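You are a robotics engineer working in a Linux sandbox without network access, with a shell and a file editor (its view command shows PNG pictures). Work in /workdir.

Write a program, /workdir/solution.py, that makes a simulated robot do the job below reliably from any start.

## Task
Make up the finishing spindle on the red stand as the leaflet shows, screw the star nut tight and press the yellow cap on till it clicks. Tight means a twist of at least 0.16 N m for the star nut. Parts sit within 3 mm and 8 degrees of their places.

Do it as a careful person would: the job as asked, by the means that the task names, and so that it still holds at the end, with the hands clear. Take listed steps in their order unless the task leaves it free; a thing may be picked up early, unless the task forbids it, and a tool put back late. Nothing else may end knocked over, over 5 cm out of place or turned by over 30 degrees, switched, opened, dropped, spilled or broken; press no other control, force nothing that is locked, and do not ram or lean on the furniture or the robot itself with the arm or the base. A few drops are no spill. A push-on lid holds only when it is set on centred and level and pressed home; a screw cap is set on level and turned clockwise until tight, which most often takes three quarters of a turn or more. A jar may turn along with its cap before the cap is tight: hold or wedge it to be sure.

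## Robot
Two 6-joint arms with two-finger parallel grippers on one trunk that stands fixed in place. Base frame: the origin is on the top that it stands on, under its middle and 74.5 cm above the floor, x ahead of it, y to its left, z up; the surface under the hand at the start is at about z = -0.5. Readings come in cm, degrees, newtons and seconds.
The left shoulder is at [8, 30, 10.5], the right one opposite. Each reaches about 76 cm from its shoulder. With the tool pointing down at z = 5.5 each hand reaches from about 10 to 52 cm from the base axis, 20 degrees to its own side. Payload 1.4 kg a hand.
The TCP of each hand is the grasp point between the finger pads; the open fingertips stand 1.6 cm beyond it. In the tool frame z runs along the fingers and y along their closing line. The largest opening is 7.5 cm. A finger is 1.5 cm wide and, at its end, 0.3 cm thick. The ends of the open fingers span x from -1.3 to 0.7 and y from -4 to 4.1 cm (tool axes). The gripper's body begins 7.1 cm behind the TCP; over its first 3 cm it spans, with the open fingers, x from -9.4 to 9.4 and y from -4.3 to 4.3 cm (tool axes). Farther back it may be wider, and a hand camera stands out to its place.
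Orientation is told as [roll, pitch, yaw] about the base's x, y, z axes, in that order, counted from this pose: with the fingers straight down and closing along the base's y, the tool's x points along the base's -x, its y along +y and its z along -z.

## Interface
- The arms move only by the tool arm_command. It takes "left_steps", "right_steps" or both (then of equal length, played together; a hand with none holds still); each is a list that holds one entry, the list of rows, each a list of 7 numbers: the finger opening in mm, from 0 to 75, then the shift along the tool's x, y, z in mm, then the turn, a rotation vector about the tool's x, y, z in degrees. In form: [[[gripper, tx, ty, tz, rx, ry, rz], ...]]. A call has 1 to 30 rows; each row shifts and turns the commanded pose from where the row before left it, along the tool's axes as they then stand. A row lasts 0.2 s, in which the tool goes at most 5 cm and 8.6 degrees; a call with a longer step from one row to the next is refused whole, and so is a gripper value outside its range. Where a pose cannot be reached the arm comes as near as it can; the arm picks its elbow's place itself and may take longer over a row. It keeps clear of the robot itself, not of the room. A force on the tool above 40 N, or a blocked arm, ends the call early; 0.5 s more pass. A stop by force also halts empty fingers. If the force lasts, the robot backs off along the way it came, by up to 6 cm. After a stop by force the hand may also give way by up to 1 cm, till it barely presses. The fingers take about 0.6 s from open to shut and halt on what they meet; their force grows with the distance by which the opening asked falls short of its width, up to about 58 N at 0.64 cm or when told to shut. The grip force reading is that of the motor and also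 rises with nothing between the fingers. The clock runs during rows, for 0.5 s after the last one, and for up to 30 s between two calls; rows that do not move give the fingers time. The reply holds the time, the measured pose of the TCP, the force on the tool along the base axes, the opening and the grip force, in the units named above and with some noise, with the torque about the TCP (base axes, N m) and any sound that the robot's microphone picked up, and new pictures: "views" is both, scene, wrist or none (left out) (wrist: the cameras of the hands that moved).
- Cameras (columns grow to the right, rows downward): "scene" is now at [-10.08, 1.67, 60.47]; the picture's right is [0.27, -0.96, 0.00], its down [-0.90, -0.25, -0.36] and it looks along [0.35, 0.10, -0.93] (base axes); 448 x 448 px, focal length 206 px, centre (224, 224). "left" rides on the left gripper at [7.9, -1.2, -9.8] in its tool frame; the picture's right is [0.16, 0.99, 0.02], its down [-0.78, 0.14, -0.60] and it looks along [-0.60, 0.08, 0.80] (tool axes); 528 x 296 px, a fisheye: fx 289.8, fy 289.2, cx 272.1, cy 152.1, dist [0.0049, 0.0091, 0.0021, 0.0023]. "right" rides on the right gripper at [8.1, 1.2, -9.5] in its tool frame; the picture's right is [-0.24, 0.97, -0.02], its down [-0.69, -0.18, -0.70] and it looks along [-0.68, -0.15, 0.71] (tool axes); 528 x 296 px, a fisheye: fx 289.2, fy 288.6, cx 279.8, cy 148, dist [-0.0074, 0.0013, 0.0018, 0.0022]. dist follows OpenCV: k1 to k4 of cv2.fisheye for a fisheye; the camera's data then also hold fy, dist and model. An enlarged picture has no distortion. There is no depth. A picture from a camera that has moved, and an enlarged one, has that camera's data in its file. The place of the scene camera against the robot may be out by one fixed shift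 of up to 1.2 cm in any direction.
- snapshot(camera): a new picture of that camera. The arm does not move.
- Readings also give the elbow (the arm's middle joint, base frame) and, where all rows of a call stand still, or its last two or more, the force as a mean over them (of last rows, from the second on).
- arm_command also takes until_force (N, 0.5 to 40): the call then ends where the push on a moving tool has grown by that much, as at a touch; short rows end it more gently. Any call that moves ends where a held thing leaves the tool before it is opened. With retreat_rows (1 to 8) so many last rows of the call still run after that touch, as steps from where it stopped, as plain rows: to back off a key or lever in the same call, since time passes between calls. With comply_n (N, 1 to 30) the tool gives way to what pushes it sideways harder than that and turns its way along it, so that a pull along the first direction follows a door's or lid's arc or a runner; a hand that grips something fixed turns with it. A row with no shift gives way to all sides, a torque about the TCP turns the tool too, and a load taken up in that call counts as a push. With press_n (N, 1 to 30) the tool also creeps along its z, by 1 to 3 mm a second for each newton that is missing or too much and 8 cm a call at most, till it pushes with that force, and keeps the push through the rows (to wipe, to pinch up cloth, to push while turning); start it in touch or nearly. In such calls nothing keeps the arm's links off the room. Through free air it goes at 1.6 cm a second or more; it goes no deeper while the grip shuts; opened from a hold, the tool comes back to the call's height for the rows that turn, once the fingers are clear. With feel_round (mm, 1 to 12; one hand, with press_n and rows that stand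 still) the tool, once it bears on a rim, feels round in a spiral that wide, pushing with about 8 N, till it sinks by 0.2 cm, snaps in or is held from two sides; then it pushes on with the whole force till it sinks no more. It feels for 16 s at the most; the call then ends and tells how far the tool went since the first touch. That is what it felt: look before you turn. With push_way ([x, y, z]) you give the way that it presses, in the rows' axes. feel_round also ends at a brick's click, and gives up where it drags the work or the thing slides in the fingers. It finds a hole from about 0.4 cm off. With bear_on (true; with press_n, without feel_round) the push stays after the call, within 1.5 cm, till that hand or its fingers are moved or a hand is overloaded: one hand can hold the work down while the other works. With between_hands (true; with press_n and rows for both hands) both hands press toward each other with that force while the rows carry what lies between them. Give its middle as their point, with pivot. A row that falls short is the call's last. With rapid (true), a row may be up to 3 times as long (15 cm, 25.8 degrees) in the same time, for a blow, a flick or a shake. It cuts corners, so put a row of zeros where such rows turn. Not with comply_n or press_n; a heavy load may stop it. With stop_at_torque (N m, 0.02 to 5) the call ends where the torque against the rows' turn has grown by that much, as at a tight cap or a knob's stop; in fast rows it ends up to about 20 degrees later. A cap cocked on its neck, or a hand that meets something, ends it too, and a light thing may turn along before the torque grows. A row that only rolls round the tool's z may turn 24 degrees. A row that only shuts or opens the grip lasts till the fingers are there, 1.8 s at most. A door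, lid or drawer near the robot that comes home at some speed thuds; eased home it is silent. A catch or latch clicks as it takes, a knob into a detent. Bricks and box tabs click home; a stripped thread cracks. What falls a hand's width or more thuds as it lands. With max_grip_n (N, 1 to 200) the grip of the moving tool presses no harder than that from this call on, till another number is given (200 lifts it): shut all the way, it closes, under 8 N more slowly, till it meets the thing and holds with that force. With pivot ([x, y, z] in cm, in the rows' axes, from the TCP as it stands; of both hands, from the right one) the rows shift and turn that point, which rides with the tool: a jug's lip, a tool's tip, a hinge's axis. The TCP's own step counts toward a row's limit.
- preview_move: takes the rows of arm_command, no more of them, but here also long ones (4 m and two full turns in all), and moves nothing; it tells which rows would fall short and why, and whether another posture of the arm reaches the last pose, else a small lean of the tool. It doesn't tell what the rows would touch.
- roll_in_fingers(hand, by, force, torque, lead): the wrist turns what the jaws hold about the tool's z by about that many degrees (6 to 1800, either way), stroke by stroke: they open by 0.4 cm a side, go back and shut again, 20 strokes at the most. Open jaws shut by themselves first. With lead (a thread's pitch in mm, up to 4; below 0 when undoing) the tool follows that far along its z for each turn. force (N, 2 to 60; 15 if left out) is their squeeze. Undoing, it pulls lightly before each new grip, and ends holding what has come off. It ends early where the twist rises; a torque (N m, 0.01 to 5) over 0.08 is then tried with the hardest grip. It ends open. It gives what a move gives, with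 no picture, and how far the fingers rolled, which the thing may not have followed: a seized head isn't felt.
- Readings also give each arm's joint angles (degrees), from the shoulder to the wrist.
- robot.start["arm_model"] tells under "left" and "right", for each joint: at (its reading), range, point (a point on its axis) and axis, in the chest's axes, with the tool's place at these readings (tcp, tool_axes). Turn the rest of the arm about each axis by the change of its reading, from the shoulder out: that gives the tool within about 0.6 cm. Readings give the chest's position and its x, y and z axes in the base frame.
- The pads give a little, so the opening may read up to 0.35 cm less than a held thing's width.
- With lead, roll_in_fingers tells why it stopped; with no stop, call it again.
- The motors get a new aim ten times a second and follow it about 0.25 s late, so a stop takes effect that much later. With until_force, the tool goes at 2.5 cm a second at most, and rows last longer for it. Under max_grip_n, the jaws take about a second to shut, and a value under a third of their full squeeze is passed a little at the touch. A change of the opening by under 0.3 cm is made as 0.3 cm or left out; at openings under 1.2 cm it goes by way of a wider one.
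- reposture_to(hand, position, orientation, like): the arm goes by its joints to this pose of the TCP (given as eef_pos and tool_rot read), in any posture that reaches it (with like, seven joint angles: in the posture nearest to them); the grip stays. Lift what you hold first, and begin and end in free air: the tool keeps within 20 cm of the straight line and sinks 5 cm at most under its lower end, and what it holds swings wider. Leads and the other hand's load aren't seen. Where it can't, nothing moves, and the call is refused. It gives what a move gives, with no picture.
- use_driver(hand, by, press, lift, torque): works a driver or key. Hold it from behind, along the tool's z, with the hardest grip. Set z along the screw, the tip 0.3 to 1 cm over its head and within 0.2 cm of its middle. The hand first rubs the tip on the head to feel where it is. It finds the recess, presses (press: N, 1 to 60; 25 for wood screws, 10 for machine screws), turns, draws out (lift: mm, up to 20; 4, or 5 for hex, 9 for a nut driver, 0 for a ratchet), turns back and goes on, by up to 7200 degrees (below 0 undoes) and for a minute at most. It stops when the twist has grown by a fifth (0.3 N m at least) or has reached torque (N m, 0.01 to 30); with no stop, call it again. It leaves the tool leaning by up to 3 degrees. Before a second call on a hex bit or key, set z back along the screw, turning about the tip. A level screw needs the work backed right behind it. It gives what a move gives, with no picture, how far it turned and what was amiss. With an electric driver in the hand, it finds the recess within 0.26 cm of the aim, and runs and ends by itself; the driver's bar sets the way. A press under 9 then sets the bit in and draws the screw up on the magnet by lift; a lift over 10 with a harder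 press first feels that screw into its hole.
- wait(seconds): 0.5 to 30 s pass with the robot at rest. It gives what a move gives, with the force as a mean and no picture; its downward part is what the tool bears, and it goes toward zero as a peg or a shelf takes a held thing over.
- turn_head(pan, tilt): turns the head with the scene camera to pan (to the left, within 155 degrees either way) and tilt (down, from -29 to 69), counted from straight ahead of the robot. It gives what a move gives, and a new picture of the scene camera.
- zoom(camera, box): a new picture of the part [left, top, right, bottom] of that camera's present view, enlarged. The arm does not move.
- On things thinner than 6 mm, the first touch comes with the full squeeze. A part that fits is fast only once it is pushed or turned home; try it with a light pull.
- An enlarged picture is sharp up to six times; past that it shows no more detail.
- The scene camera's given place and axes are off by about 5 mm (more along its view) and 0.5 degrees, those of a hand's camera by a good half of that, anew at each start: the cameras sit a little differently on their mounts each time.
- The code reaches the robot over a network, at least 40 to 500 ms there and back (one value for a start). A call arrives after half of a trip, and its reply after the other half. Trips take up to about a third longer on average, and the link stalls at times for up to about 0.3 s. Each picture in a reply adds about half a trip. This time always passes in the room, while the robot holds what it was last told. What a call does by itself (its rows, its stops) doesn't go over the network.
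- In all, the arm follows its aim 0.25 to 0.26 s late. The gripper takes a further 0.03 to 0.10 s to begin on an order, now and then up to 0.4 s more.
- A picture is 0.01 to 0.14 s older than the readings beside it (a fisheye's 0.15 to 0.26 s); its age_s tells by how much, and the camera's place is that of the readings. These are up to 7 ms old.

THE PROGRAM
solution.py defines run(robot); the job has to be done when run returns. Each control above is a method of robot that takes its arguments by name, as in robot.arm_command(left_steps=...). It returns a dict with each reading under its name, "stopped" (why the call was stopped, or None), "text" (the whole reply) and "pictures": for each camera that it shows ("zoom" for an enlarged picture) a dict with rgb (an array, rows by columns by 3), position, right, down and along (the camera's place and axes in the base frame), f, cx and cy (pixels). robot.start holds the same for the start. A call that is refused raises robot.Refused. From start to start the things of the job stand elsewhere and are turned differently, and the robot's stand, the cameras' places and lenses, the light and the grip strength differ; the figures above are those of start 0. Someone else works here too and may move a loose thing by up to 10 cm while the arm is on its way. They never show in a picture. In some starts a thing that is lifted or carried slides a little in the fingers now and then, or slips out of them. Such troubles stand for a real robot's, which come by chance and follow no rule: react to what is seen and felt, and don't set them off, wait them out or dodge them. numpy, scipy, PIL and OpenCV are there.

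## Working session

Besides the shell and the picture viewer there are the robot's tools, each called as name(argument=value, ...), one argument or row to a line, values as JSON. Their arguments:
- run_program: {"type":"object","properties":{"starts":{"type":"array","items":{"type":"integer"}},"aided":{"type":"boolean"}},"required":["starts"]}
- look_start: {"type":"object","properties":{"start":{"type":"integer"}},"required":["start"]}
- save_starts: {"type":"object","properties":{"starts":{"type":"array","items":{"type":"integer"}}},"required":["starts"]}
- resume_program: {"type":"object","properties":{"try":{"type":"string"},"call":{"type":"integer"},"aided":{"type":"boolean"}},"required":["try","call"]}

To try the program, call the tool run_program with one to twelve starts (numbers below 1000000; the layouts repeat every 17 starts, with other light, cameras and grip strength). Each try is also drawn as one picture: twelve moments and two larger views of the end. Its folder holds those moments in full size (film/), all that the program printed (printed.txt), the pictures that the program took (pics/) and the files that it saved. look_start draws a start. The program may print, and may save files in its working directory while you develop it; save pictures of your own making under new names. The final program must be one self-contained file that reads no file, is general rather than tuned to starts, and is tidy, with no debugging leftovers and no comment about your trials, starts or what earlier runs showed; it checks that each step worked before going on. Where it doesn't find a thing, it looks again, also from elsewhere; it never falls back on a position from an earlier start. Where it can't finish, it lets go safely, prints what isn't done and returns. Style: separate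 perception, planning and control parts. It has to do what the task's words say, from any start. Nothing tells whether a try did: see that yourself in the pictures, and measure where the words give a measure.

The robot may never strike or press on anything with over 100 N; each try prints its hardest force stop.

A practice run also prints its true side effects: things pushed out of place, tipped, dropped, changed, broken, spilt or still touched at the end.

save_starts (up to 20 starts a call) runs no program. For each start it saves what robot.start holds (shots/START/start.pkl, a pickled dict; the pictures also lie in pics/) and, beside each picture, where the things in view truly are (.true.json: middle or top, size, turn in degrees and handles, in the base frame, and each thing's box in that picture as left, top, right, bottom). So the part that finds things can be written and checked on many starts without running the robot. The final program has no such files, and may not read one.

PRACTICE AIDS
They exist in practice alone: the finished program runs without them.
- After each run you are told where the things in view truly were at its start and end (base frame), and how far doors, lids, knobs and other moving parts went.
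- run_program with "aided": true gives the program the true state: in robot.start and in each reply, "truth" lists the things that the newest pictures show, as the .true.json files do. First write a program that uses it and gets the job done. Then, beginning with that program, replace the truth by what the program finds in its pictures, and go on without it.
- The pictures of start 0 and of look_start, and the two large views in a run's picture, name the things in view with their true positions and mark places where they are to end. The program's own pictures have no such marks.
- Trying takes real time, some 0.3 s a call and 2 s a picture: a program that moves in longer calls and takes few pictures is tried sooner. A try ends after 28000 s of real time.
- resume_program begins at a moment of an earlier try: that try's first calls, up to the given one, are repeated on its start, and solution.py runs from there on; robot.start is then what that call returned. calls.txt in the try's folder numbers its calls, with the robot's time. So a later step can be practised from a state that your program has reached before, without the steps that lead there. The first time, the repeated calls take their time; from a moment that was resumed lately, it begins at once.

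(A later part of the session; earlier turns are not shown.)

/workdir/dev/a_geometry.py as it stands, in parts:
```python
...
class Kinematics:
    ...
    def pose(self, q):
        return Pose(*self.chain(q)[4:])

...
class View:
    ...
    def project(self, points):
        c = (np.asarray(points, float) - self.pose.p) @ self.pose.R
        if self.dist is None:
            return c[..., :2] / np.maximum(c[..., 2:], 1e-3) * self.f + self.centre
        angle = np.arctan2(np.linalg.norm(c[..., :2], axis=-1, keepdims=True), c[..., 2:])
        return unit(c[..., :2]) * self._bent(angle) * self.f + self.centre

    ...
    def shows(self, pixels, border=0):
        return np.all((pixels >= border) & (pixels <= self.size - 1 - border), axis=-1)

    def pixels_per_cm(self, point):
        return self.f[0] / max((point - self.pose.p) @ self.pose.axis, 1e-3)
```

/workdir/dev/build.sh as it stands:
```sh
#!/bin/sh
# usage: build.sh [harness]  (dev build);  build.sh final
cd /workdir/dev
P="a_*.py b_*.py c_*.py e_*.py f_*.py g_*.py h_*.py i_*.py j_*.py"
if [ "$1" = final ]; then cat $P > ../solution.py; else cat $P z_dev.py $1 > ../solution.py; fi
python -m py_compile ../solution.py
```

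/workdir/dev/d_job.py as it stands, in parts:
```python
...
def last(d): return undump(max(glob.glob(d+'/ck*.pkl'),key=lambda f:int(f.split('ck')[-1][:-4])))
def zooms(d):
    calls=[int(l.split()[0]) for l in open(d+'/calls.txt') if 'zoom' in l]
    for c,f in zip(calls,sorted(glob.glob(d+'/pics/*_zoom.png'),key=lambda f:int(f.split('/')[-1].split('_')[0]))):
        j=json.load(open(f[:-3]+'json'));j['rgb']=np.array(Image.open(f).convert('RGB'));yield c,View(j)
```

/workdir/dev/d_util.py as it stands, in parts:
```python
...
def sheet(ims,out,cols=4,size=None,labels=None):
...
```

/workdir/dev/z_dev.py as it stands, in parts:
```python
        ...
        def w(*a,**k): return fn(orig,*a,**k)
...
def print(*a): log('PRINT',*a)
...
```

```bash
cd /workdir/dev; cat j_job.py; cat d_job.py d_t1.py; cat ../ls.py ../sl
```

```text
class Surveyor:
    """Finds things with the scene camera, and keeps the world up to date."""

    TILES = {0: [(47, 0), (7, 0), (47, 42), (47, -42), (12, 44), (12, -44)], 25: [(28, 62)], -25: [(28, -62)],
             90: [(-3, 0), (5, 46)], -90: [(-3, 0), (5, -46)]}
    SURE = 0.52

    def __init__(self, head):
        self.head, self.fitters, self.grey = head, [], None
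        stand = self.find_stand()
        self.world = World(stand.pose.upright(), stand.scale)
        self.calibration = Calibration(self.world, head.whole.pose.p)
        self.find_leaflet()

    def find_stand(self):
        for pan in (0, 45, -45):
            for place in red_patches(self.head.face(pan))[:3]:
                found = sight_stand(self.head.look([place + 9 * UP], 14, pan), place)
                if found.support > 0.45:
                    return found
        raise Trouble("the red stand is not to be seen")

    def find_leaflet(self):
        """Locate the leaflet; returns a view of the whole page."""
        for pan in (0, 45, -45):
            guesses = leaflet_guesses(self.head.face(pan), self.world.stand.p)
            found = sight_leaflet(self.head.look(page_corners(guesses[0]), 4, pan), guesses)
            if found.support > 0.4:
                view = self.head.look(page_corners(found), 1, pan)
                self.world.leaflet = sight_leaflet(view, [found])
                return view
        raise Trouble("the leaflet is not to be seen")

    def take_stock(self):
        """With the arms out of the view, sight the stand and the leaflet again; returns the parts in their order."""
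        self.clear_view()
        world, stand = self.world, self.find_stand()
        world.stand, world.scale = stand.pose.upright(), stand.scale
        self.calibration.begin(self.head.whole.pose.p)
        self.head.calibration = self.calibration
        self.grey = colour_at(self.head.whole, world.stand.p + lifted(polygon(12, 60), 0))
        return read_leaflet(self.find_leaflet(), world.leaflet)

    def clear_view(self, swing=0):
        for fitter in self.fitters:
            fitter.park(swing)

    def missing(self, kinds):
        return [kind for kind in dict.fromkeys(kinds) if len(self.world.parts(kind)) < kinds.count(kind)]

    def close_up(self, part):
        """Renew a part's pose by an enlarged picture; returns its likeness."""
        kind, (swing, pan) = part.kind, part.lookout
        self.clear_view(swing)
        view = self.head.look([part.pose.p + UP], kind.radius + 3, pan)
        found = sight_loose(view, kind, np.append(part.pose.p[:2], self.world.table), self.world.scale, 2)
        propped = sight_propped(view, found)
        found = propped or found
        score = likeness(view, kind, found, self.grey)
        if score > self.SURE and not (part.turn_known and np.linalg.norm(found.pose.p - part.pose.p) < 0.7):
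            found = sight_bore(view, found) if kind in WHEELS else found
            part.pose, part.turn_known, part.propped = found.pose if propped else found.pose.upright(), False, bool(propped)
        return score

    def adopt(self, spotted, kinds, confirm):
        """Add spotted parts of the missing kinds to the world."""
        world = self.world
        for score, part in distinct(spotted):
            taken = any(part.overlaps(other) for other in world.loose) or np.linalg.norm(part.pose.p - world.stand.p) < 4
            if part.kind in self.missing(kinds) and score > 0.33 and not taken and confirm(score, part):
                world.loose.append(part)

    def scan(self, kinds, tiles, swing=0, pan=0):
        world, spotted = self.world, []
        for x, y in tiles if self.missing(kinds) else ():
            self.clear_view(swing)
            cells = grid(np.array([x, y, world.table]), 5)
            view = self.head.look([cells.mean(0)], 28, pan)
            spotted += [(score, replace(part, lookout=(swing, pan)))
                        for score, part in spot_parts(view, self.missing(kinds), cells, world.scale, self.grey)
                        if not world.hides(part.pose.p, view.pose.p)]
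        self.adopt(spotted, kinds, lambda score, part: self.close_up(part) > self.SURE)

    def scan_by_hand(self, kinds, place):
        for fitter in sorted(self.fitters, key=lambda fitter: np.linalg.norm(place - fitter.arm.kin.base)):
            if self.missing(kinds):
                with suppress(Trouble):
                    spotted = spot_parts(fitter.look_down_on(place), self.missing(kinds), grid(place, 5, 6), self.world.scale, None)
                    self.adopt(spotted, kinds, lambda score, part: score > self.SURE)
                fitter.park()

    def search(self, kinds):
        """Look over the bench for those of these parts whose places are not known, past the arms on either side."""
        for swing, (pan, tiles) in itertools.product((0, -50, 35), self.TILES.items()):
            with suppress(Trouble):
                self.scan(kinds, tiles, swing, pan)

    def locate(self, kind):
        """The loose parts of a kind, seen afresh. One that is gone is looked for from more and more sides."""
        world = self.world
        self.clear_view()
        eye = self.head.face(0).pose.p
        for part in world.parts(kind):
            hidden = any(world.hides(point, eye) for point in part.pose.p + lifted(polygon(kind.radius, 6), 0))
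            if not hidden and self.close_up(part) < self.SURE:
                world.forget(part)
        if world.last_place is not None:
            self.scan([kind], [world.last_place[:2]])
            self.scan_by_hand([kind], world.last_place)
        self.search([kind])
        for place in [world.stand.p + 15 * heading(bearing(world.stand.p - eye)), (14, 46), (14, -46)]:
            self.scan_by_hand([kind], np.append(place[:2], world.table))
        self.clear_view()
        if self.missing([kind]):
            raise Trouble(f"the {kind.name} is nowhere to be seen")
        return world.parts(kind)

    def height_on_spindle(self, kind, expected):
        """How far above its seat the next part sits on the spindle, or None if it is not on it."""
        world = self.world
        self.clear_view()
        view = self.head.look([world.seat, world.tip], kind.radius + 1.5)
        found = sight_on_spindle(view, kind, world)
        return found.pose.p[2] - world.seat[2] if likeness(view, kind, found, self.grey) > (0.25 if expected else 0.5) else None


class Job:
    ATTEMPTS = 6
    RELAY = 12

    def __init__(self, robot):
        link = Link(robot)
        self.surveyor = Surveyor(Head(link))
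        self.world = world = self.surveyor.world
        arms = [Arm(link, hand, self.surveyor.calibration) for hand in HANDS]
        self.fitters = self.surveyor.fitters = [Fitter(arm, other, world) for arm, other in (arms, arms[::-1])
                                                if not world.behind_leaflet(arm.pose.p, world.tip)]
        self.order = self.surveyor.take_stock()

    def best_pick(self, parts, to_mount):
        """The best way to take one of these parts: (cost, fitter, part, grasp, azimuth)."""
        options = [(cost + risk, leeway, fitter, part, grasp, azimuth) for part in parts for fitter in self.fitters
                   for cost, grasp, azimuth in fitter.planner(part).picks(part, to_mount)
                   for leeway, risk in LEEWAYS]
        for cost, leeway, fitter, *pick in sorted(options, key=itemgetter(0))[:80]:
            if fitter.can_take(*pick, leeway):
                return cost, fitter, *pick
        return np.inf, None, None, None, None

    def planners(self, stack):
        """For each arm, a planner for the bench with nothing on it but this stack."""
        return [Planner(replace(self.world, loose=[], stack=stack), fitter.arm.hand) for fitter in self.fitters]

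    def below(self, kind):
        """The stack that the next part of this kind goes on."""
        return self.order[:self.order.index(kind, len(self.world.stack))]

    def put_aside(self, fitter):
        """Set the held part down on the bare mat, where it will be easy to take when its turn comes."""
        world, grasp, kind = self.world, fitter.arm.grasp, fitter.arm.grasp.kind
        later = [Planner(replace(world, stack=self.below(kind)), taker.arm.hand) for taker in self.fitters]
        takers = [(planner, *planner.best_grasp(kind)) for planner in later]
        places = grid(np.array([36, fitter.arm.kin.base[1] / 2, world.table]), 14, 4)
        edges = Edges(self.surveyor.head.look(places, 6))
        options = [(100 + fitter.planner().setting_down(grasp, world.last_place)[0], world.last_place)]
        for place in places:
            cost = 10 * clutter(edges, place, kind.radius + 1.5, self.surveyor.grey)
            if cost < 12 and world.vacant(place, kind.radius + 2.5):
                cost += min(mounting + planner.setting_down(usual, place)[0] for planner, mounting, usual in takers)
                options.append((cost + fitter.planner().setting_down(grasp, place)[0], place))
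        cost, place = min(options, key=itemgetter(0))
        if cost == np.inf:
            raise Trouble(f"there is no free place for the {kind.name}")
        fitter.set_down(place)

    def relay(self, parts, cost):
        """Move one of these parts if that saves much of the cost of mounting it; returns whether it did."""
        kind = parts[0].kind
        saving = cost - min(planner.best_grasp(kind)[0] for planner in self.planners(self.below(kind))) - self.RELAY
        moving, fitter, *pick = self.best_pick(parts if saving > 0 else [], False)
        if moving < saving:
            fitter.pick(*pick)
            self.put_aside(fitter)
        return moving < saving

    def make_room(self, kind, stack):
        """Move a part that would be hard to take once this stack overhangs it."""
        for attempt in range(3):
            with self.recovering():
                for part in self.surveyor.locate(kind) if attempt else self.world.parts(kind):
                    self.surveyor.clear_view()
                    self.relay([part], min([np.inf] + [pick[0] for later in self.planners(stack) for pick in later.picks(part)]))
                return

    def fetch(self, kind):
        """Get a part into the hand that can mount it, by way of a better place on the table if need be."""
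        parts = self.surveyor.locate(kind)
        cost, fitter, *pick = self.best_pick(parts, True)
        if self.relay(parts, cost):
            cost, fitter, *pick = self.best_pick(self.surveyor.locate(kind), True)
        if not fitter:
            raise Trouble(f"the {kind.name} is out of reach")
        fitter.pick(*pick)
        return fitter

    @contextmanager
    def recovering(self):
        """Should a step fail, get the hands clear and empty, so that it can be tried again."""
        try:
            yield
        except Trouble as trouble:
            print(f"Setback: {trouble}.")
            for fitter in 2 * self.fitters:
                with suppress(Trouble):
                    fitter.come_clear()
                with suppress(Trouble):
                    if fitter.arm.holding:
                        self.put_aside(fitter)
            for fitter in self.fitters:
                if fitter.arm.holding:
                    fitter.put_down_here()

    def finish(self, kind, height):
        """Bring home a part that is on the spindle."""
        place = self.world.seat + height * UP
        (cost, grasp, azimuth), fitter = min(((fitter.planner().regrip(kind, place), fitter) for fitter in self.fitters),
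                                             key=lambda option: option[0][0])
        if cost == np.inf:
            raise Trouble(f"no hand gets at the {kind.name} on the spindle")
        {NUT: fitter.tighten, CAP: fitter.press_home}.get(kind, fitter.reseat)(grasp, place, azimuth)

    def fit(self, kind):
        """Put the next part on the spindle, and see that it sits on its seat and is fast."""
        height, fast = None, kind not in (NUT, CAP)
        for _ in range(self.ATTEMPTS):
            expected = height is not None
            with self.recovering():
                if expected:
                    self.finish(kind, height)
                    fast = True
                else:
                    self.fetch(kind).mount()
                    expected = True
            height = self.surveyor.height_on_spindle(kind, expected)
            if fast and height is not None and height < 1.2:
                self.world.stack.append(kind)
                return
        raise Trouble(f"the {kind.name} could not be put on")

    def work(self):
        try:
            self.surveyor.search(self.order)
            self.fitters = [fitter for fitter in self.fitters if fitter.study_spindle() or fitter.study_spindle()]
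            if not self.fitters:
                raise Trouble("no hand gets at the spindle")
            for step, kind in enumerate(self.order[2:], 2):
                self.make_room(kind, self.order[:step])
            for kind in self.order:
                self.fit(kind)
        except Trouble as trouble:
            left = ", ".join(kind.name for kind in self.order[len(self.world.stack):])
            raise Trouble(f"{trouble}; still to be fitted: {left}") from trouble


def run(robot):
    try:
        Job(robot).work()
    except Trouble as trouble:
        print(f"The spindle is not made up: {trouble}.")
    else:
        print("The spindle is made up: the star nut is tight and the cap has clicked.")
from d_util import *
import json,os,sys,time
globals().update(lib(*[os.path.basename(f) for p in 'abcefghij' for f in sorted(glob.glob('/workdir/dev/%s_*.py'%p))]))
np.set_printoptions(precision=2,suppress=True,linewidth=200)
def undump(name):
    class U(pickle.Unpickler):
        def persistent_load(s,k): return None if k=='@link' else globals()[k]
    return U(open(name,'rb')).load()
def last(d): return undump(max(glob.glob(d+'/ck*.pkl'),key=lambda f:int(f.split('ck')[-1][:-4])))
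def zooms(d):
    calls=[int(l.split()[0]) for l in open(d+'/calls.txt') if 'zoom' in l]
    for c,f in zip(calls,sorted(glob.glob(d+'/pics/*_zoom.png'),key=lambda f:int(f.split('/')[-1].split('_')[0]))):
        j=json.load(open(f[:-3]+'json'));j['rgb']=np.array(Image.open(f).convert('RGB'));yield c,View(j)
from d_job import *
ims=[]
for d,c0,kind,at in [('../runs/037_start110',320,MOP,(9.2,14.5)),('../runs/035_start105',247,BRISTLE,(24,21))]:
    j=last(d);w=j.world;s=j.surveyor;n=0;at=np.array([*at,w.table])
    for c,v in zooms(d):
        if c>c0 and v.pose.p[2]>55 and n<4 and v.shows(v.project(at),40):
            v=s.head.placed(v);n+=1
            sp=spot_parts(v,[kind],grid(at+[3,3,0],3),w.scale,s.grey);sc,p=max(sp,key=itemgetter(0))
            E=Edges(v);t=time.time();g=Sighting(kind.shape,p.pose,w.scale)
            f=refine(g,[E],[1,1,1,8,8,6,.003],(6,5,4,3,2,1.5));l1=likeness(v,kind,f,s.grey)
            f=search(v,variations(g,v,(-1,),range(-20,21,10),range(-20,21,10)),2,[1,1,1,8,8,6,.003])
            print(d[-3:],c,'ppc %.1f'%v.pixels_per_cm(at),'%.2f'%sc,p.pose.p,'%.2f'%l1,'->%.2f'%likeness(v,kind,f,s.grey),f.pose.p,f.pose.axis,'%.1fs'%(time.time()-t));ims.append(crop(E,f,250,1.6))
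sheet(ims,'m.png',4)
import sys,re,glob
for d in sys.argv[1:]:
    out=[];last=None
    for l in open(d+'/log.txt'):
        l=l.strip();o=None
        if l.startswith('====='): o='\n  '*0+'|'+l.split()[1][:3]+l.split()[-1][1:]
        elif l.startswith('best_pick'):
            w=l.split();o=('%s%s%.0f'%('' if w[1]=='True' else 'mv',w[3][0].upper(),float(w[2]))) if len(w)>2 else ('NONE' if w[1]=='True' else None)
        elif l.startswith('on_spindle'): o='h'+l.split()[-1]
        elif l.startswith('PRINT'): o='DONE' if 'is made up' in l else '[SLIP]' if 'left the tool' in l else '['+l[6:].replace('Setback: ','').replace('did not finish a move','')[:110]+']'
        elif l.startswith('TWIST'): o='T'+l.split()[1]
        elif l.startswith(('set_down','hand scan')): o=l.split()[0]
        elif 'preview_move' in l: o='p' if 'short' in l else None
        elif l.startswith('<'):
            m=re.search(r'heard: \w+( \w+)?',l);o='(%s %s)'%(l.split()[1],m[0][7:]) if m else None
        elif l.startswith('NOTE'): o=l[5:]
        elif re.match(r'\w*(Error|Exception)',l): o='!!'+l[:150]
        if o: out.append(o)
    s=re.sub(r'(?<= )(p )+',lambda m:'p%d '%(len(m[0])//2),' '.join(out))
    s=re.sub(r'(hand ){2,}',lambda m:'hand%d '%(len(m[0])//5),s).replace(' [drop.] hNone','').replace(', ',',')
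    print('#'+d.split('start')[1],s[:1300])
#!/bin/sh
grep -v "    cal \|every row\|CHECK" $1/log.txt | sed 's/hardest press of base.*so far: [0-9]* N//; s/stops so far: [0-9]*//; s/ lag \[.*\] [-+0]*//; s/; the commanded.*//; s/approached as far as the arm can//; s/  */ /g' | grep -v '^ < [0-9]* [a-z_]* *$' | grep -m1 -B${3:-5} -A${4:-5} -- "$2" | cut -c1-170 | head -70
```

```bash
cd /workdir; python ls.py runs/038_* ; ls runs/038_start307 | head -20; cat dev/d_util.py
```

```text
#301 |fla93 L5 [the fingers did not close on the flange.] hNone L7 (125 thud) DROP[23,-10,24]> [23,-16,0]/0 R8 h0.56 |sco257 R4 DROP[38,-7,16]> [44,-16,1]/0 R4 h0.17 |sho352 R3 DROP[27,7,18]> [26,10,0]/0 L3 h0.13 |bri450 L2 DROP[39,33,12]> [41,41,1]/0 L2 h0.41 |lon544 L5 (387 thud) DROP[34,4,31]> [35,-25,1]/90 hand8 [the long spacer is nowhere to be seen.] hNone hand8 [the long spacer is nowhere to be seen.] hNone hand8 [the long spacer is nowhere to be seen.] hNone [The spindle is not made up: the long spacer could not be put on; still to be fitted: long spacer,calico mop,]
#302 |fla109 L15 [the left arm : out of reach.] hNone p3 R17 p1 (114 thud) DROP[27,-18,30]> [30,-16,0]/180 p4 R19 mvR0 set_down L7 (180 thud stopped) [the flange is not in the fingers.] h0.57 |sco300 R17 mvR0 set_down L5 [the scouring drum is not where it was seen.] hNone p2 L11 (247 thud) DROP[9,-9,29]> [10,-6,3]/17 propped p3 L16 h0.08 |sho512 L5 (329 thud) DROP[20,-5,31]> [17,2,0]/180 L4 h-0.01 |bri622 L4 (395 thud) DROP[10,-7,31]> [14,-6,2]/7 hand2 propped L5 h0.36 |lon858 L3 (546 thud) DROP[30,-3,25]> [39,-10,1]/0 L5 h0.23 |cal962 hand R8 [the calico mop cannot be taken from this side.] hNone hand R8 [the calico mop cannot be taken from this side.] hNone hand R7 [the calico mop cannot be taken from this side.] hNone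 p3 R12 (676 thud) DROP[35,-28,20]> [32,-37,2]/0 [The spindle is not made up: the calico mop could not be put on; still to be fitted: calico mop,flange,star n]
#303 |fla110 L5 (93 thud) DROP[23,-2,26]> [24,0,0]/0 R11 h0.61 |sco227 L3 DROP[18,-19,19]> [20,-24,2]/0 L3 h0.12 |sho347 L4 (221 thud) DROP[24,-10,25]> [17,-14,1]/90 hand8 [the short spacer is nowhere to be seen.] hNone hand8 [the short spacer is nowhere to be seen.] hNone hand8 [the short spacer is nowhere to be seen.] hNone [The spindle is not made up: the short spacer could not be put on; still to be fitted: short spacer,bristle wh]
#304 |fla94 R6 (90 thud) DROP[27,0,31]> [24,5,0]/158 R8 h0.34 |sco200 p3 L7 DROP[21,-22,11]> [20,-23,1]/0 L3 h0.11 |sho312 R3 (233 thud) DROP[26,0,28]> hand2 L5 h0.24 |bri415 L4 (310 thud) DROP[19,6,26]> [24,9,2]/11 propped L4 [SLIP] hNone propped L5 h0.4 |lon537 p2 R17 p4 mvR6 (400 thud) DROP[27,0,32]> [29,17,0]/0 hand2 L2 h0.34 |cal678 R1 DROP[35,-29,16]> [34,-39,1]/0 R1 [the right arm : out of reach.] h0.23 |fla764 hand2 propped L8 DROP[22,10,8]> L1 h0.16 L0 (629 thud) DROP[43,24,20]> [53,36,0]/0 [drop.] L4 set_down L2 DROP[35,17,10]> [35,21,0]/0 [drop.] L2 set_down [The spindle is not made up: end; still to be fitted: star nut,thread cap.]
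#305 |fla84 R10 p1 (90 thud) DROP[28,-9,28]> [31,-7,0]/166 R12 (133 thud stopped) [the flange is not in the fingers.] hNone R13 p3 h1.25 [the hand's camera does not make out the flange on the spindle.] h1.23 [The spindle is not made up: the flange could not be put on; still to be fitted: flange,scouring drum,short s]
#307 mvL1 |fla120 L5 (92 thud) DROP[25,-3,26]> [26,-4,3]/0 [drop.] h0.26 |sco176 L3 (123 thud) DROP[15,-8,26]> [16,-15,2]/0 L2 h0.11 |sho317 R6 [the short spacer is not where it was seen.] hNone R3 (216 thud) DROP[28,1,31]> [30,8,0]/180 L4 h0.33 |bri490 R2 (283 thud) DROP[24,-15,23]> [29,-21,2]/6 hand8 [the bristle wheel is nowhere to be seen.] hNone hand8 [the bristle wheel is nowhere to be seen.] hNone hand8 [the bristle wheel is nowhere to be seen.] hNone [The spindle is not made up: the bristle wheel could not be put on; still to be fitted: bristle wheel,long spa]
#309 |fla97 R6 (89 thud) DROP[22,4,32]> R9 h0.35 |sco208 R5 (155 thud) DROP[13,-4,14]> R5 h0.04 |sho315 L5 DROP[36,17,13]> L5 h0.05 |bri407 L7 DROP[12,54,12]> L7 h0.32 |lon510 R3 [the right arm : out of reach.] hNone L4 (364 thud) DROP[25,12,31]> L2 h0.23 |cal629 R2 (426 thud) DROP[23,7,29]> hand2 propped R2 h0.15 |fla742 R0 (501 thud) DROP[22,4,32]> [27,12,2]/0 [22,5,0]/163 propped R4 h0.13 R4 (565 thud) DROP[31,0,28]> [drop.] hand2 R1 set_down L1 DROP[34,25,17]> [drop.] propped L3 [the thread cap is not where it was seen.] [The spindle is not made up: end; still to be fitted: star nut,thread cap.]
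#311 |fla89 L5 [the flange is not where it was seen.] hNone L7 (104 thud) DROP[14,-7,31]> [36,19,0]/0 [14,-11,0]/0 L7 h0.56 |sco209 L3 DROP[14,-11,26]> [16,-15,1]/0 L3 h0.04 |sho309 L3 (235 thud) DROP[27,-4,27]> [34,-4,1]/90 hand8 [the short spacer is nowhere to be seen.] hNone hand8 [the short spacer is nowhere to be seen.] hNone hand8 [the short spacer is nowhere to be seen.] hNone [The spindle is not made up: the short spacer could not be put on; still to be fitted: short spacer,bristle wh]
calls.txt
ck100.pkl
ck174.pkl
ck265.pkl
ck579.pkl
ck71.pkl
film
film.png
log.txt
on039.pkl
on046.pkl
on058.pkl
on063.pkl
on070.pkl
on083.pkl
on090.pkl
on097.pkl
on104.pkl
on111.pkl
pics
import pickle,glob,cv2,numpy as np
from PIL import Image
def sets(): return sorted(glob.glob('/workdir/runs/008*')+glob.glob('/workdir/runs/009*'),key=lambda d:int(d.split('start')[1]))
def load(d): return pickle.load(open(d+'/rec.pkl','rb'))
def sheet(ims,out,cols=4,size=None,labels=None):
    if size: ims=[cv2.resize(i,(size,int(size*i.shape[0]/i.shape[1])),interpolation=cv2.INTER_AREA if i.shape[1]>size else cv2.INTER_CUBIC) for i in ims]
    w=max(i.shape[1] for i in ims);h=max(i.shape[0] for i in ims)
    m=np.zeros((h*((len(ims)+cols-1)//cols),w*cols,3),np.uint8)
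    for k,i in enumerate(ims):
        i=np.ascontiguousarray(i if i.ndim==3 else np.dstack([i]*3)).copy()
        if labels: cv2.putText(i,str(labels[k]),(2,12),0,.45,(0,255,0),1)
        m[(k//cols)*h:(k//cols)*h+i.shape[0],(k%cols)*w:(k%cols)*w+i.shape[1]]=i
    Image.fromarray(m).save('/workdir/pics/'+out)
def draw(e,s,im=None,k=1,col=(0,255,0)):
    im=cv2.resize(e.view.rgb,None,fx=k,fy=k,interpolation=cv2.INTER_CUBIC) if im is None else im
    for u,v in e.trace(s)[1]: cv2.circle(im,(int(round((u+.5)*k-.5)),int(round((v+.5)*k-.5))),1 if k>1 else 0,col,-1)
    return im
def crop(e,s,size=300,pad=1.25,extra=()):
    px=e.trace(s)[1]
    if len(px)==0: return cv2.resize(e.view.rgb,(size,size))
    c=(px.min(0)+px.max(0))/2;h=max((px.max(0)-px.min(0)).max()/2*pad,8);k=size/(2*h)
    M=np.array([[k,0,size/2-k*c[0]],[0,k,size/2-k*c[1]]])
    im=cv2.warpAffine(e.view.rgb,M,(size,size),flags=cv2.INTER_CUBIC)
    im=(255*(im/255.)**0.7).astype(np.uint8)
    for t,col in [(x,(255,0,255)) for x in extra]+[(s,(0,255,0))]:
        for u,v in e.trace(t)[1]@M[:,:2].T+M[:,2]:
            if 0<=u<size-1 and 0<=v<size-1: im[int(v):int(v)+2,int(u):int(u)+2]=col
    return im
def lib(*names):
    import sys,types
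    m=types.ModuleType('sol');sys.modules['sol']=m
    exec(compile(''.join(open('/workdir/dev/'+n).read() for n in names),'sol','exec'),m.__dict__)
    return {k:v for k,v in m.__dict__.items() if not k.startswith('__')}
```

```bash
cd /workdir; dev/build.sh final; wc solution.py; cp solution.py dev/final_v1.txt
```

```text
 2073 11489 99119 solution.py
```

run_program(
  starts=[400,401,402,403,404,405,406,407],
)

```text
start 400: the program ran to its end; ended at 1137 s after 636 calls; force stops 0; side effects: none; picture: runs/039_start400/film.png
truly, at the start (base frame, cm): spindle flange middle [20.0, -13.8, -0.3], turned 158.0 degrees; scouring drum middle [46.6, -49.6, 1.1], turned 24.0 degrees; short spacer middle [10.5, -1.3, -0.1], turned 58.0 degrees; bristle wheel middle [30.2, 22.8, 1.1], turned 109.0 degrees; long spacer middle [37.9, 1.4, 0.3], turned -139.0 degrees; calico mop middle [32.5, -35.7, 1.1], turned 45.0 degrees; spindle flange middle [16.8, -26.3, -0.3], turned 66.0 degrees; star nut middle [23.8, 11.1, 0.2], turned -109.0 degrees; thread cap middle [23.8, 5.7, 0.2], turned 7.0 degrees; spindle leaflet middle [53.8, 5.8, 12.5], turned -90.0 degrees; burnishing wax tin middle [66.9, -45.7, 2.3], turned -101.0 degrees
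truly, at the end (base frame, cm): spindle flange middle [27.3, -3.6, 17.8], turned 134.0 degrees; scouring drum middle [27.3, -3.7, 4.8], turned 94.0 degrees; bristle wheel middle [27.4, -3.7, 9.8], turned 93.0 degrees; long spacer middle [27.3, -3.7, 12.7], turned -132.0 degrees; calico mop middle [27.3, -3.7, 15.6], turned 94.0 degrees; star nut middle [27.3, -3.7, 19.2], turned -156.0 degrees; thread cap middle [27.3, -3.7, 21.5], turned 22.0 degrees; spindle leaflet middle [53.8, 5.8, 12.5], turned -90.0 degrees
Setback: the flange is not where it was seen.
Setback: the right arm did not finish a move: out of reach.
The spindle is made up: the star nut is tight and the cap has clicked.

start 401: the simulator could not run this start; take another

start 402: the program ran to its end; ended at 1173 s after 650 calls; force stops 0; side effects: none; picture: runs/039_start402/film.png
truly, at the start (base frame, cm): spindle flange middle [36.9, 15.6, -0.1], turned -109.0 degrees; scouring drum middle [25.7, -26.7, 1.3], turned 179.0 degrees; short spacer middle [11.0, -18.0, 0.1], turned -36.0 degrees; bristle wheel middle [39.4, 37.0, 1.3], turned -61.0 degrees; long spacer middle [29.7, 39.3, 0.5], turned -57.0 degrees; calico mop middle [23.1, -43.6, 1.3], turned 167.0 degrees; spindle flange middle [35.6, -11.0, -0.1], turned -19.0 degrees; star nut middle [25.3, 25.1, 0.4], turned -81.0 degrees; thread cap middle [13.7, 1.6, 0.4], turned 8.0 degrees; spindle leaflet middle [55.2, -14.6, 11.8], turned -83.0 degrees; burnishing wax tin middle [60.3, -51.4, 2.2], turned -123.0 degrees; sandal footbed middle [43.6, 70.2, 2.4], turned -6.0 degrees
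truly, at the end (base frame, cm): spindle flange middle [25.0, -5.3, 2.8], turned -153.0 degrees; scouring drum middle [25.0, -5.3, 5.1], turned -96.0 degrees; bristle wheel middle [25.0, -5.3, 10.3], turned -157.0 degrees; long spacer middle [25.0, -5.3, 13.2], turned -152.0 degrees; calico mop middle [25.0, -5.3, 16.2], turned -156.0 degrees; spindle flange middle [25.1, -5.3, 18.5], turned -80.0 degrees; star nut middle [25.0, -5.3, 20.0], turned -38.0 degrees; thread cap middle [25.0, -5.3, 22.3], turned -15.0 degrees; spindle leaflet middle [55.2, -14.6, 11.8], turned -83.0 degrees
Setback: the long spacer is not where it was seen.
The spindle is made up: the star nut is tight and the cap has clicked.

start 403: the program ran to its end; ended at 1014 s after 601 calls; force stops 0; side effects: none; picture: runs/039_start403/film.png
truly, at the start (base frame, cm): spindle flange middle [19.5, -19.1, -0.1], turned 173.0 degrees; scouring drum middle [39.0, -23.0, 1.2], turned -128.0 degrees; short spacer middle [24.8, 10.0, 0.1], turned -64.0 degrees; bristle wheel middle [37.1, 47.1, 1.2], turned 11.0 degrees; long spacer middle [36.1, 3.1, 0.5], turned 84.0 degrees; calico mop middle [43.7, -41.3, 1.2], turned -78.0 degrees; spindle flange middle [26.0, -32.7, -0.1], turned -100.0 degrees; star nut middle [14.7, 21.8, 0.4], turned -40.0 degrees; thread cap middle [31.4, 8.0, 0.4], turned 105.0 degrees; spindle leaflet middle [57.5, -10.1, 11.8], turned -84.0 degrees; burnishing wax tin middle [62.6, -47.7, 2.7], turned -48.0 degrees; sandal footbed middle [33.5, 72.4, 2.6], turned 2.0 degrees
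truly, at the end (base frame, cm): scouring drum middle [26.0, -4.1, 4.8], turned -88.0 degrees; short spacer middle [26.1, -4.1, 7.2], turned -57.0 degrees; bristle wheel middle [26.1, -4.1, 9.6], turned -89.0 degrees; long spacer middle [26.1, -4.0, 12.3], turned 81.0 degrees; calico mop middle [26.0, -4.0, 15.1], turned -28.0 degrees; spindle flange middle [26.0, -4.0, 17.2], turned -8.0 degrees; star nut middle [26.0, -4.1, 18.6], turned 104.0 degrees; thread cap middle [26.0, -4.1, 20.7], turned 90.0 degrees; spindle leaflet middle [57.5, -10.1, 11.8], turned -84.0 degrees
The spindle is made up: the star nut is tight and the cap has clicked.

start 404: the program ran to its end; ended at 1227 s after 737 calls; force stops 0; side effects: none; picture: runs/039_start404/film.png
truly, at the start (base frame, cm): spindle flange middle [7.0, 11.5, 0.1], turned 122.0 degrees; scouring drum middle [29.6, -29.6, 1.5], turned -107.0 degrees; short spacer middle [24.2, -5.5, 0.4], turned -162.0 degrees; bristle wheel middle [32.7, 29.1, 1.5], turned -31.0 degrees; long spacer middle [28.5, -3.2, 0.8], turned 60.0 degrees; calico mop middle [5.3, -50.3, 1.5], turned 114.0 degrees; spindle flange middle [26.7, -53.9, 0.1], turned 46.0 degrees; star nut middle [25.4, 7.8, 0.7], turned 49.0 degrees; thread cap middle [7.3, -8.5, 0.7], turned -131.0 degrees; spindle leaflet middle [50.3, -21.7, 12.9], turned -93.0 degrees; sandal footbed middle [23.6, 58.4, 2.4], turned -15.0 degrees; burnishing wax tin middle [53.4, -64.1, 2.8], turned -115.0 degrees; jute platform middle [26.5, 68.8, 1.5], turned -15.0 degrees; parts board middle [27.6, 68.4, 1.3], turned -105.0 degrees; valet box leaflet middle [81.3, -15.5, 12.9], turned 77.0 degrees
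truly, at the end (base frame, cm): spindle flange middle [19.8, -16.5, 18.4], turned 44.0 degrees; scouring drum middle [19.8, -16.6, 5.3], turned 30.0 degrees; bristle wheel middle [19.8, -16.6, 10.3], turned -90.0 degrees; calico mop middle [19.9, -16.6, 16.2], turned -150.0 degrees; star nut middle [19.8, -16.6, 19.9], turned 113.0 degrees; thread cap middle [19.8, -16.6, 22.1], turned -132.0 degrees; spindle leaflet middle [50.3, -21.7, 12.9], turned -93.0 degrees; sandal footbed middle [23.6, 58.4, 2.4], turned -15.0 degrees
Setback: the short spacer is not where it was seen.
Setback: the right arm did not finish a move: stopped in row 11 (right hand): the held thing left the tool; the commanded pose is now the measured one.
The spindle is made up: the star nut is tight and the cap has clicked.

start 405: the program ran to its end; ended at 1315 s after 627 calls; force stops 0; side effects: none; picture: runs/039_start405/film.png
truly, at the start (base frame, cm): spindle flange middle [21.7, 9.5, 0.2], turned -131.0 degrees; scouring drum middle [19.3, -24.8, 1.6], turned -97.0 degrees; short spacer middle [15.1, -4.5, 0.5], turned -149.0 degrees; bristle wheel middle [35.0, 40.1, 1.6], turned -24.0 degrees; long spacer middle [38.9, 4.4, 0.9], turned 116.0 degrees; calico mop middle [26.3, -57.1, 1.6], turned -132.0 degrees; spindle flange middle [35.8, -25.2, 0.2], turned 112.0 degrees; star nut middle [34.6, 24.1, 0.8], turned 128.0 degrees; thread cap middle [12.5, -14.6, 0.8], turned 131.0 degrees; spindle leaflet middle [54.2, -5.2, 13.0], turned -101.0 degrees; burnishing wax tin middle [63.5, -55.0, 3.1], turned -149.0 degrees; sandal footbed middle [36.6, 65.6, 2.8], turned -1.0 degrees
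truly, at the end (base frame, cm): scouring drum middle [25.1, -11.1, 5.1], turned -91.0 degrees; bristle wheel middle [25.1, -11.0, 9.9], turned -91.0 degrees; long spacer middle [25.1, -11.0, 12.7], turned 86.0 degrees; calico mop middle [25.1, -11.1, 15.5], turned -31.0 degrees; spindle flange middle [25.1, -11.0, 17.6], turned 153.0 degrees; star nut middle [25.1, -11.0, 19.0], turned -49.0 degrees; thread cap middle [25.1, -11.0, 21.1], turned 148.0 degrees
The spindle is made up: the star nut is tight and the cap has clicked.

start 406: the program ran to its end; ended at 1307 s after 665 calls; force stops 0; side effects: none; picture: runs/039_start406/film.png
truly, at the start (base frame, cm): spindle flange middle [32.9, -20.4, -0.4], turned -158.0 degrees; scouring drum middle [18.7, -28.4, 1.1], turned -153.0 degrees; short spacer middle [44.2, -39.9, -0.1], turned 153.0 degrees; bristle wheel middle [25.2, 30.8, 1.1], turned -58.0 degrees; long spacer middle [1.5, 15.8, 0.3], turned -165.0 degrees; calico mop middle [27.5, -52.0, 1.1], turned 90.0 degrees; spindle flange middle [29.2, -13.2, -0.4], turned -9.0 degrees; star nut middle [33.0, 51.9, 0.2], turned -150.0 degrees; thread cap middle [34.2, 22.0, 0.2], turned -20.0 degrees; spindle leaflet middle [51.3, 7.0, 13.3], turned -88.0 degrees; burnishing wax tin middle [66.4, -43.3, 2.1], turned 133.0 degrees
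truly, at the end (base frame, cm): scouring drum middle [25.4, -2.3, 4.8], turned -85.0 degrees; bristle wheel middle [25.5, -2.4, 10.0], turned -146.0 degrees; calico mop middle [25.4, -2.4, 15.9], turned -144.0 degrees; spindle flange middle [25.4, -2.4, 18.2], turned -54.0 degrees; star nut middle [25.4, -2.4, 19.7], turned 38.0 degrees; thread cap middle [25.4, -2.4, 21.9], turned -63.0 degrees; spindle leaflet middle [51.3, 7.0, 13.3], turned -88.0 degrees
Setback: the right arm did not finish a move: out of reach.
The spindle is made up: the star nut is tight and the cap has clicked.

start 407: the program ran to its end; ended at 968 s after 604 calls; force stops 0; side effects: none; picture: runs/039_start407/film.png
truly, at the start (base frame, cm): spindle flange middle [39.6, 0.8, -0.6], turned 58.0 degrees; scouring drum middle [26.2, -45.8, 0.8], turned -46.0 degrees; short spacer middle [37.7, -18.4, -0.3], turned -103.0 degrees; bristle wheel middle [33.5, 29.6, 0.8], turned 63.0 degrees; long spacer middle [18.1, -43.0, 0.0], turned 107.0 degrees; calico mop middle [21.1, -64.8, 0.8], turned -82.0 degrees; spindle flange middle [28.6, -5.8, -0.6], turned -130.0 degrees; star nut middle [45.1, 5.5, -0.1], turned 101.0 degrees; thread cap middle [20.7, 2.9, -0.1], turned -178.0 degrees; spindle leaflet middle [58.9, -20.4, 12.0], turned -83.0 degrees; sandal footbed middle [40.0, 51.8, 1.8], turned 21.0 degrees; jute platform middle [36.2, 62.0, 0.9], turned 21.0 degrees; parts board middle [37.3, 62.4, 0.7], turned -69.0 degrees
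truly, at the end (base frame, cm): spindle flange middle [27.6, -19.5, 2.2], turned 68.0 degrees; scouring drum middle [27.6, -19.6, 4.3], turned 31.0 degrees; bristle wheel middle [27.6, -19.5, 9.1], turned 32.0 degrees; calico mop middle [27.6, -19.5, 14.7], turned -28.0 degrees; spindle flange middle [27.6, -19.6, 16.8], turned -116.0 degrees; star nut middle [27.6, -19.5, 18.2], turned 180.0 degrees; thread cap middle [27.6, -19.5, 20.3], turned 142.0 degrees; spindle leaflet middle [58.9, -20.4, 12.0], turned -83.0 degrees; sandal footbed middle [40.0, 51.8, 1.8], turned 21.0 degrees
The spindle is made up: the star nut is tight and the cap has clicked.
```

View /workdir/runs/039_start404/film.png

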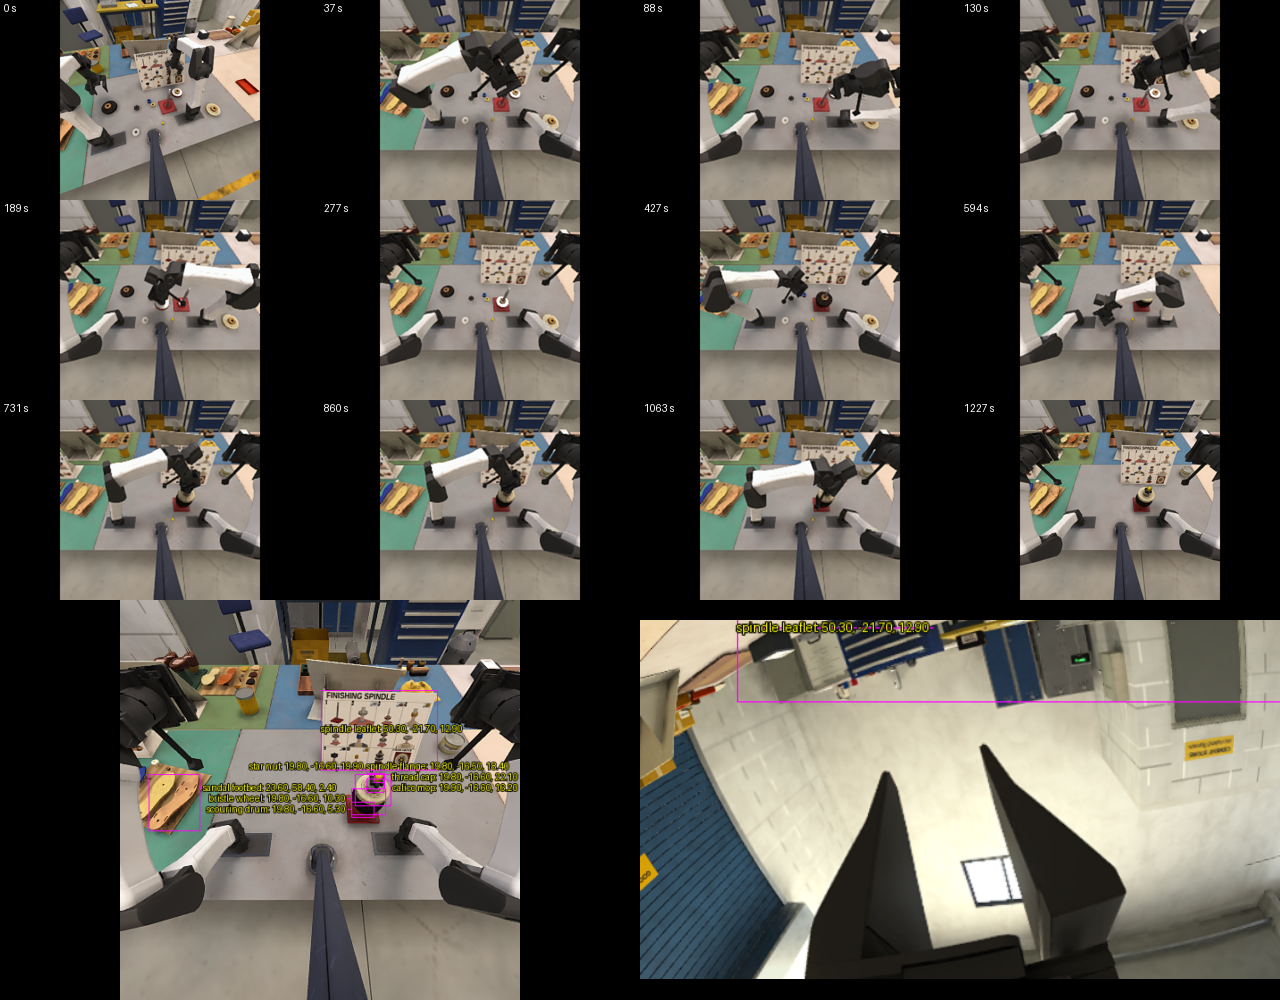

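```bash
cd /workdir; ./sl runs/038_start305 'not in the fingers' 32 12; grep -n -i "reach" runs/039_start40[06]/calls.txt | head -5 | cut -c1-300
```

```text
 best_pick False
 r grip #101 t127 [ 31.38 -34.24 36.05] miss [-0.62 0.34 0.77] g 6.54
 r swing #105 t136 [ 24.07 -10.22 7.99] miss [-0.1 0.16 0.01] g 6.54
 sight 42 #106 off [0.34 0.5 0.03] lean [-0.1 -0.55] yaw -0.0 (-0.0) sup 0.63
 r move #107 t138 [27.51 -6.46 3.3 ] miss [-0.04 0.1 0.03] g 6.54
 sight 43 #108 off [0.09 0.19 0.07] lean [-0.19 -0.61] yaw 0.0 (-0.0) sup 0.69
 r move #109 t140 [27.64 -6.3 2.4 ] miss [0.11 0.18 0.4 ] g 6.58
 r settle #115 t146 [27.44 -6.49 2.06] miss [-0.08 -0.02 0.05] g 6.54
 r move #116 t147 [27.64 -6.28 1.38] miss [0.11 0.19 0.18] g 6.54
 r grip #117 t148 [27.98 -6.12 1.54] miss [0.46 0.35 0.34] g 4.51
 r move #118 t150 [26.65 -7.52 2.92] miss [-0.88 -1.05 -1.28] g 4.51
 sight 44 #119 off [-0.44 -0.36 -0.33] lean [5.28 1.57] yaw 47.5 (0.2) sup 0.53
 sight 45 #119 off [-0.44 -0.36 -0.33] lean [5.27 1.58] yaw 47.4 (0.0) sup 0.53
 held tilt 39.0 twist 0.0 tip [ 0.39 -0.06 0.42] roll -3.3
 r swing #123 t159 [ 26.09 -20.37 24.57] miss [-0.59 -0.1 -0.19] g 4.51
 sight 46 #124 off [ 0.12 0.13 -0.01] lean [1.6 1.6] yaw -0.0 (-0.6) sup 0.52
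 r move #125 t161 [ 26.53 -20.19 24.03] miss [-0.26 -0.04 -0.7 ] g 4.51
 sight 47 #126 off [-0.06 0.09 0.02] lean [0.99 0.87] yaw 0.3 (-0.2) sup 0.60
 sight 48 #127 off [-0. -0. 0.] lean [1.94 0.1 ] yaw 55.4 (-0.0) sup 0.62
 sight 49 #127 off [-0. -0. 0.] lean [1.94 0.09] yaw 55.4 (0.0) sup 0.62
 held tilt 38.9 twist 0.0 tip [ 0.4 -0.06 0.42] roll -3.2
 r move #128 t163 [ 25.66 -20.55 23.24] miss [-1.01 -0.39 -0.54] g 4.51
 r settle #129 t164 [ 26.76 -20.2 23.66] miss [ 0.09 -0.04 -0.13] g 4.51
 r move #130 t166 [ 26.76 -20.09 21.36] miss [0.09 0.07 0.37] g 4.51
 sight 50 #131 off [ 0.01 0. -0. ] lean [-0.65 -0.08] yaw 55.5 (0.0) sup 0.60
 sight 51 #131 off [ 0.01 0. -0. ] lean [-0.65 -0.08] yaw 55.5 (0.0) sup 0.60
 held tilt 38.9 twist 0.0 tip [ 0.39 -0.06 0.42] roll -3.2
 r move #132 t168 [ 26.98 -20.07 19.32] miss [0.31 0.09 2.54] g 4.51
 < 133 arm_command heard: thud stopped in row 2 (right hand): the held thing left the tool
 r grip #135 t172 [ 27.89 -18.54 19.33] miss [-0. -0.01 0. ] g 6.61
 r move #136 t174 [ 26.78 -20.61 17.36] miss [0.46 0.06 0.77] g 6.61
 r move #137 t176 [ 26.92 -20.17 25.64] miss [0.43 0.25 0.92] g 6.61
PRINT Setback: the flange is not in the fingers.
 r swing #139 t181 [ 31.73 -34.76 35.55] miss [-0.27 -0.18 0.27] g 6.61
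 sight 52 on spindle [-0. -0.02 -0.33] lean [-1.68 -0.15] sup 0.37
 on_spindle flange None
 sight 53 #142 off [0. 0.01 0.01] lean [-0.14 -0.02] yaw 0.0 (0.0) sup 0.83
 sight 54 #142 off [ 1.87 -0.65 -2.16] lean [-0.36 -0.23] yaw 0.0 (4.4) sup 0.83
 close_up flange [ 43.58 -19.14 -0.45] yaw 0 like 0.83
 best_pick True 12.58 right [ 43.58 -19.14 -0.45] tilt 34.0 az 36.11
 best_pick False
 r grip #144 t183 [ 31.73 -34.77 35.57] miss [-0.27 -0.18 0.29] g 6.61
 r swing #147 t189 [ 39.11 -22.45 7.81] miss [-0.28 -0.24 -0.01] g 6.61
 sight 55 #148 off [-0.24 -0.21 -0.21] lean [ 0.05 -0.21] yaw 0.0 (-0.0) sup 0.79
 r move #149 t192 [ 42.98 -19.89 3.15] miss [ 0.15 -0.26 0.1 ] g 6.61
```

```bash
cd /workdir; grep -h -B1 "on_spindle" runs/03[5-8]_*/log.txt | grep -v "^--" | paste - - | sed 's/.*sup \([0-9.]*\)\s*on_spindle/\1/' | awk '{k=$2; r=($NF=="None")?"none":"on"; a[k" "r]=a[k" "r]" "$1} END{for(x in a) print x":"a[x]}' | python -c "
import sys,numpy as np
for l in sorted(sys.stdin):
    k,v=l.split(':');v=np.sort(np.array(v.split(),float));print(k,len(v),v[:4],np.median(v),v[-5:])"
grep -n "close_up\|hand scan" runs/038_start307/log.txt | sed -n 18,40p
cd dev; cat > d_t2.py <<'E'
from d_job import *
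ims=[]
for d,c0,at in [('../runs/038_start307',284,(29,-21)),('../runs/038_start301',388,(35,-25)),('../runs/038_start303',222,(17,-14)),('../runs/038_start311',236,(34,-4))]:
    j=last(d);w=j.world;s=j.surveyor;n=0;at=np.array([*at,w.table+1])
    for c,v in zooms(d):
        if c>c0 and n<5 and v.shows(v.project(at),20):
            n+=1;u=v.project(at);h=(9 if '307' in d else 5)*v.pixels_per_cm(at);k=120/h
            ims.append(cv2.warpAffine(v.rgb,np.array([[k,0,120-k*u[0]],[0,k,120-k*u[1]]]),(240,240),flags=cv2.INTER_CUBIC));print(d[-3:],c,v.pose.p,v.pixels_per_cm(at))
sheet(ims,'m.png',5)
E
python d_t2.py
```

```text
bristle none 17 [0.04 0.04 0.04 0.05] 0.1 [0.12 0.12 0.13 0.14 0.14]
bristle on 24 [0.5  0.52 0.52 0.52] 0.55 [0.57 0.57 0.57 0.58 0.6 ]
calico none 14 [0.04 0.05 0.05 0.06] 0.07500000000000001 [0.08 0.08 0.08 0.1  0.11]
calico on 21 [0.58 0.6  0.61 0.61] 0.64 [0.67 0.67 0.68 0.68 0.68]
flange none 17 [0.35 0.37 0.4  0.4 ] 0.48 [0.54 0.54 0.56 0.57 0.57]
flange on 53 [0.55 0.56 0.62 0.64] 0.7 [0.72 0.73 0.73 0.74 0.75]
long none 8 [0.15 0.2  0.2  0.22] 0.22 [0.22 0.22 0.23 0.23 0.25]
long on 23 [0.64 0.64 0.64 0.64] 0.67 [0.69 0.69 0.69 0.7  0.71]
scouring none 10 [0.08 0.08 0.08 0.09] 0.095 [0.1  0.1  0.1  0.13 0.13]
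scouring on 30 [0.67 0.68 0.68 0.69] 0.71 [0.75 0.75 0.76 0.76 0.78]
short none 17 [0.23 0.24 0.25 0.25] 0.3 [0.32 0.32 0.33 0.34 0.36]
short on 28 [0.62 0.62 0.62 0.62] 0.65 [0.68 0.68 0.68 0.69 0.7 ]
star none 1 [0.14] 0.14 [0.14]
star on 39 [0.6  0.61 0.61 0.62] 0.68 [0.72 0.73 0.74 0.74 0.75]
thread none 1 [0.19] 0.19 [0.19]
thread on 38 [0.74 0.76 0.76 0.77] 0.81 [0.84 0.84 0.84 0.84 0.85]
303:   hand scan [ 26.33 -49.36  -0.14]
306:   hand scan [ 26.33 -49.36  -0.14]
309:   close_up bristle wheel [ 30.14 -20.81  -0.13] yaw 0 like 0.41
314:   close_up bristle wheel [ 30.14 -20.8   -0.13] yaw 0 like 0.42
319:   close_up bristle wheel [ 30.07 -20.77  -0.14] yaw 1 like 0.38
320:   hand scan [40.83 -6.55 -0.15]
323:   hand scan [40.83 -6.55 -0.15]
326:   hand scan [14.   46.   -0.15]
329:   hand scan [14.   46.   -0.15]
330:   hand scan [ 14.   -46.    -0.15]
333:   hand scan [ 14.   -46.    -0.15]
337:   hand scan [ 26.33 -49.36  -0.14]
340:   hand scan [ 26.33 -49.36  -0.14]
343:   close_up bristle wheel [ 30.15 -20.81  -0.13] yaw 0 like 0.39
348:   close_up bristle wheel [ 30.2  -20.85  -0.12] yaw 60 like 0.40
353:   close_up bristle wheel [ 30.08 -20.77  -0.14] yaw 1 like 0.40
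354:   hand scan [40.83 -6.55 -0.15]
357:   hand scan [40.83 -6.55 -0.15]
360:   hand scan [14.   46.   -0.15]
363:   hand scan [14.   46.   -0.15]
364:   hand scan [ 14.   -46.    -0.15]
367:   hand scan [ 14.   -46.    -0.15]
371:   hand scan [ 26.33 -49.36  -0.14]
307 292 [-8.85 -0.01 61.25] 8.046382271809664
307 299 [-8.85 -0.01 61.25] 9.13338917431034
307 300 [-8.85 -0.01 61.25] 7.040936042459103
307 302 [-8.85 -0.01 61.25] 9.13338917431034
307 304 [-8.85 -0.01 61.25] 7.2673372213758025
301 410 [-8.82 -0.01 61.26] 6.81263390256767
301 412 [-8.82 -0.01 61.26] 8.885278537868631
301 414 [-8.82 -0.01 61.26] 7.046991760023269
301 415 [-8.82 -0.01 61.26] 16.570319724837493
301 432 [-8.83  0.   61.25] 6.8167026723490505
303 230 [-8.85  0.   61.25] 8.06113412856663
303 235 [ 7.22  1.07 23.11] 12.61902921408377
303 242 [ 7.79 17.95 26.53] 12.890340600870223
303 246 [-8.85  0.   61.25] 7.586138580219233
303 259 [-15.99  -7.16  61.25] 7.391187420744619
311 243 [-8.84 -0.   61.26] 17.4536223876524
311 244 [-8.84 -0.   61.26] 8.497803964747346
311 248 [18.69 16.02 26.56] 15.773444763129874
311 254 [ 20.6  -13.05  26.6 ] 18.25716502438337
311 257 [-8.84 -0.   61.26] 8.846767361438928
```

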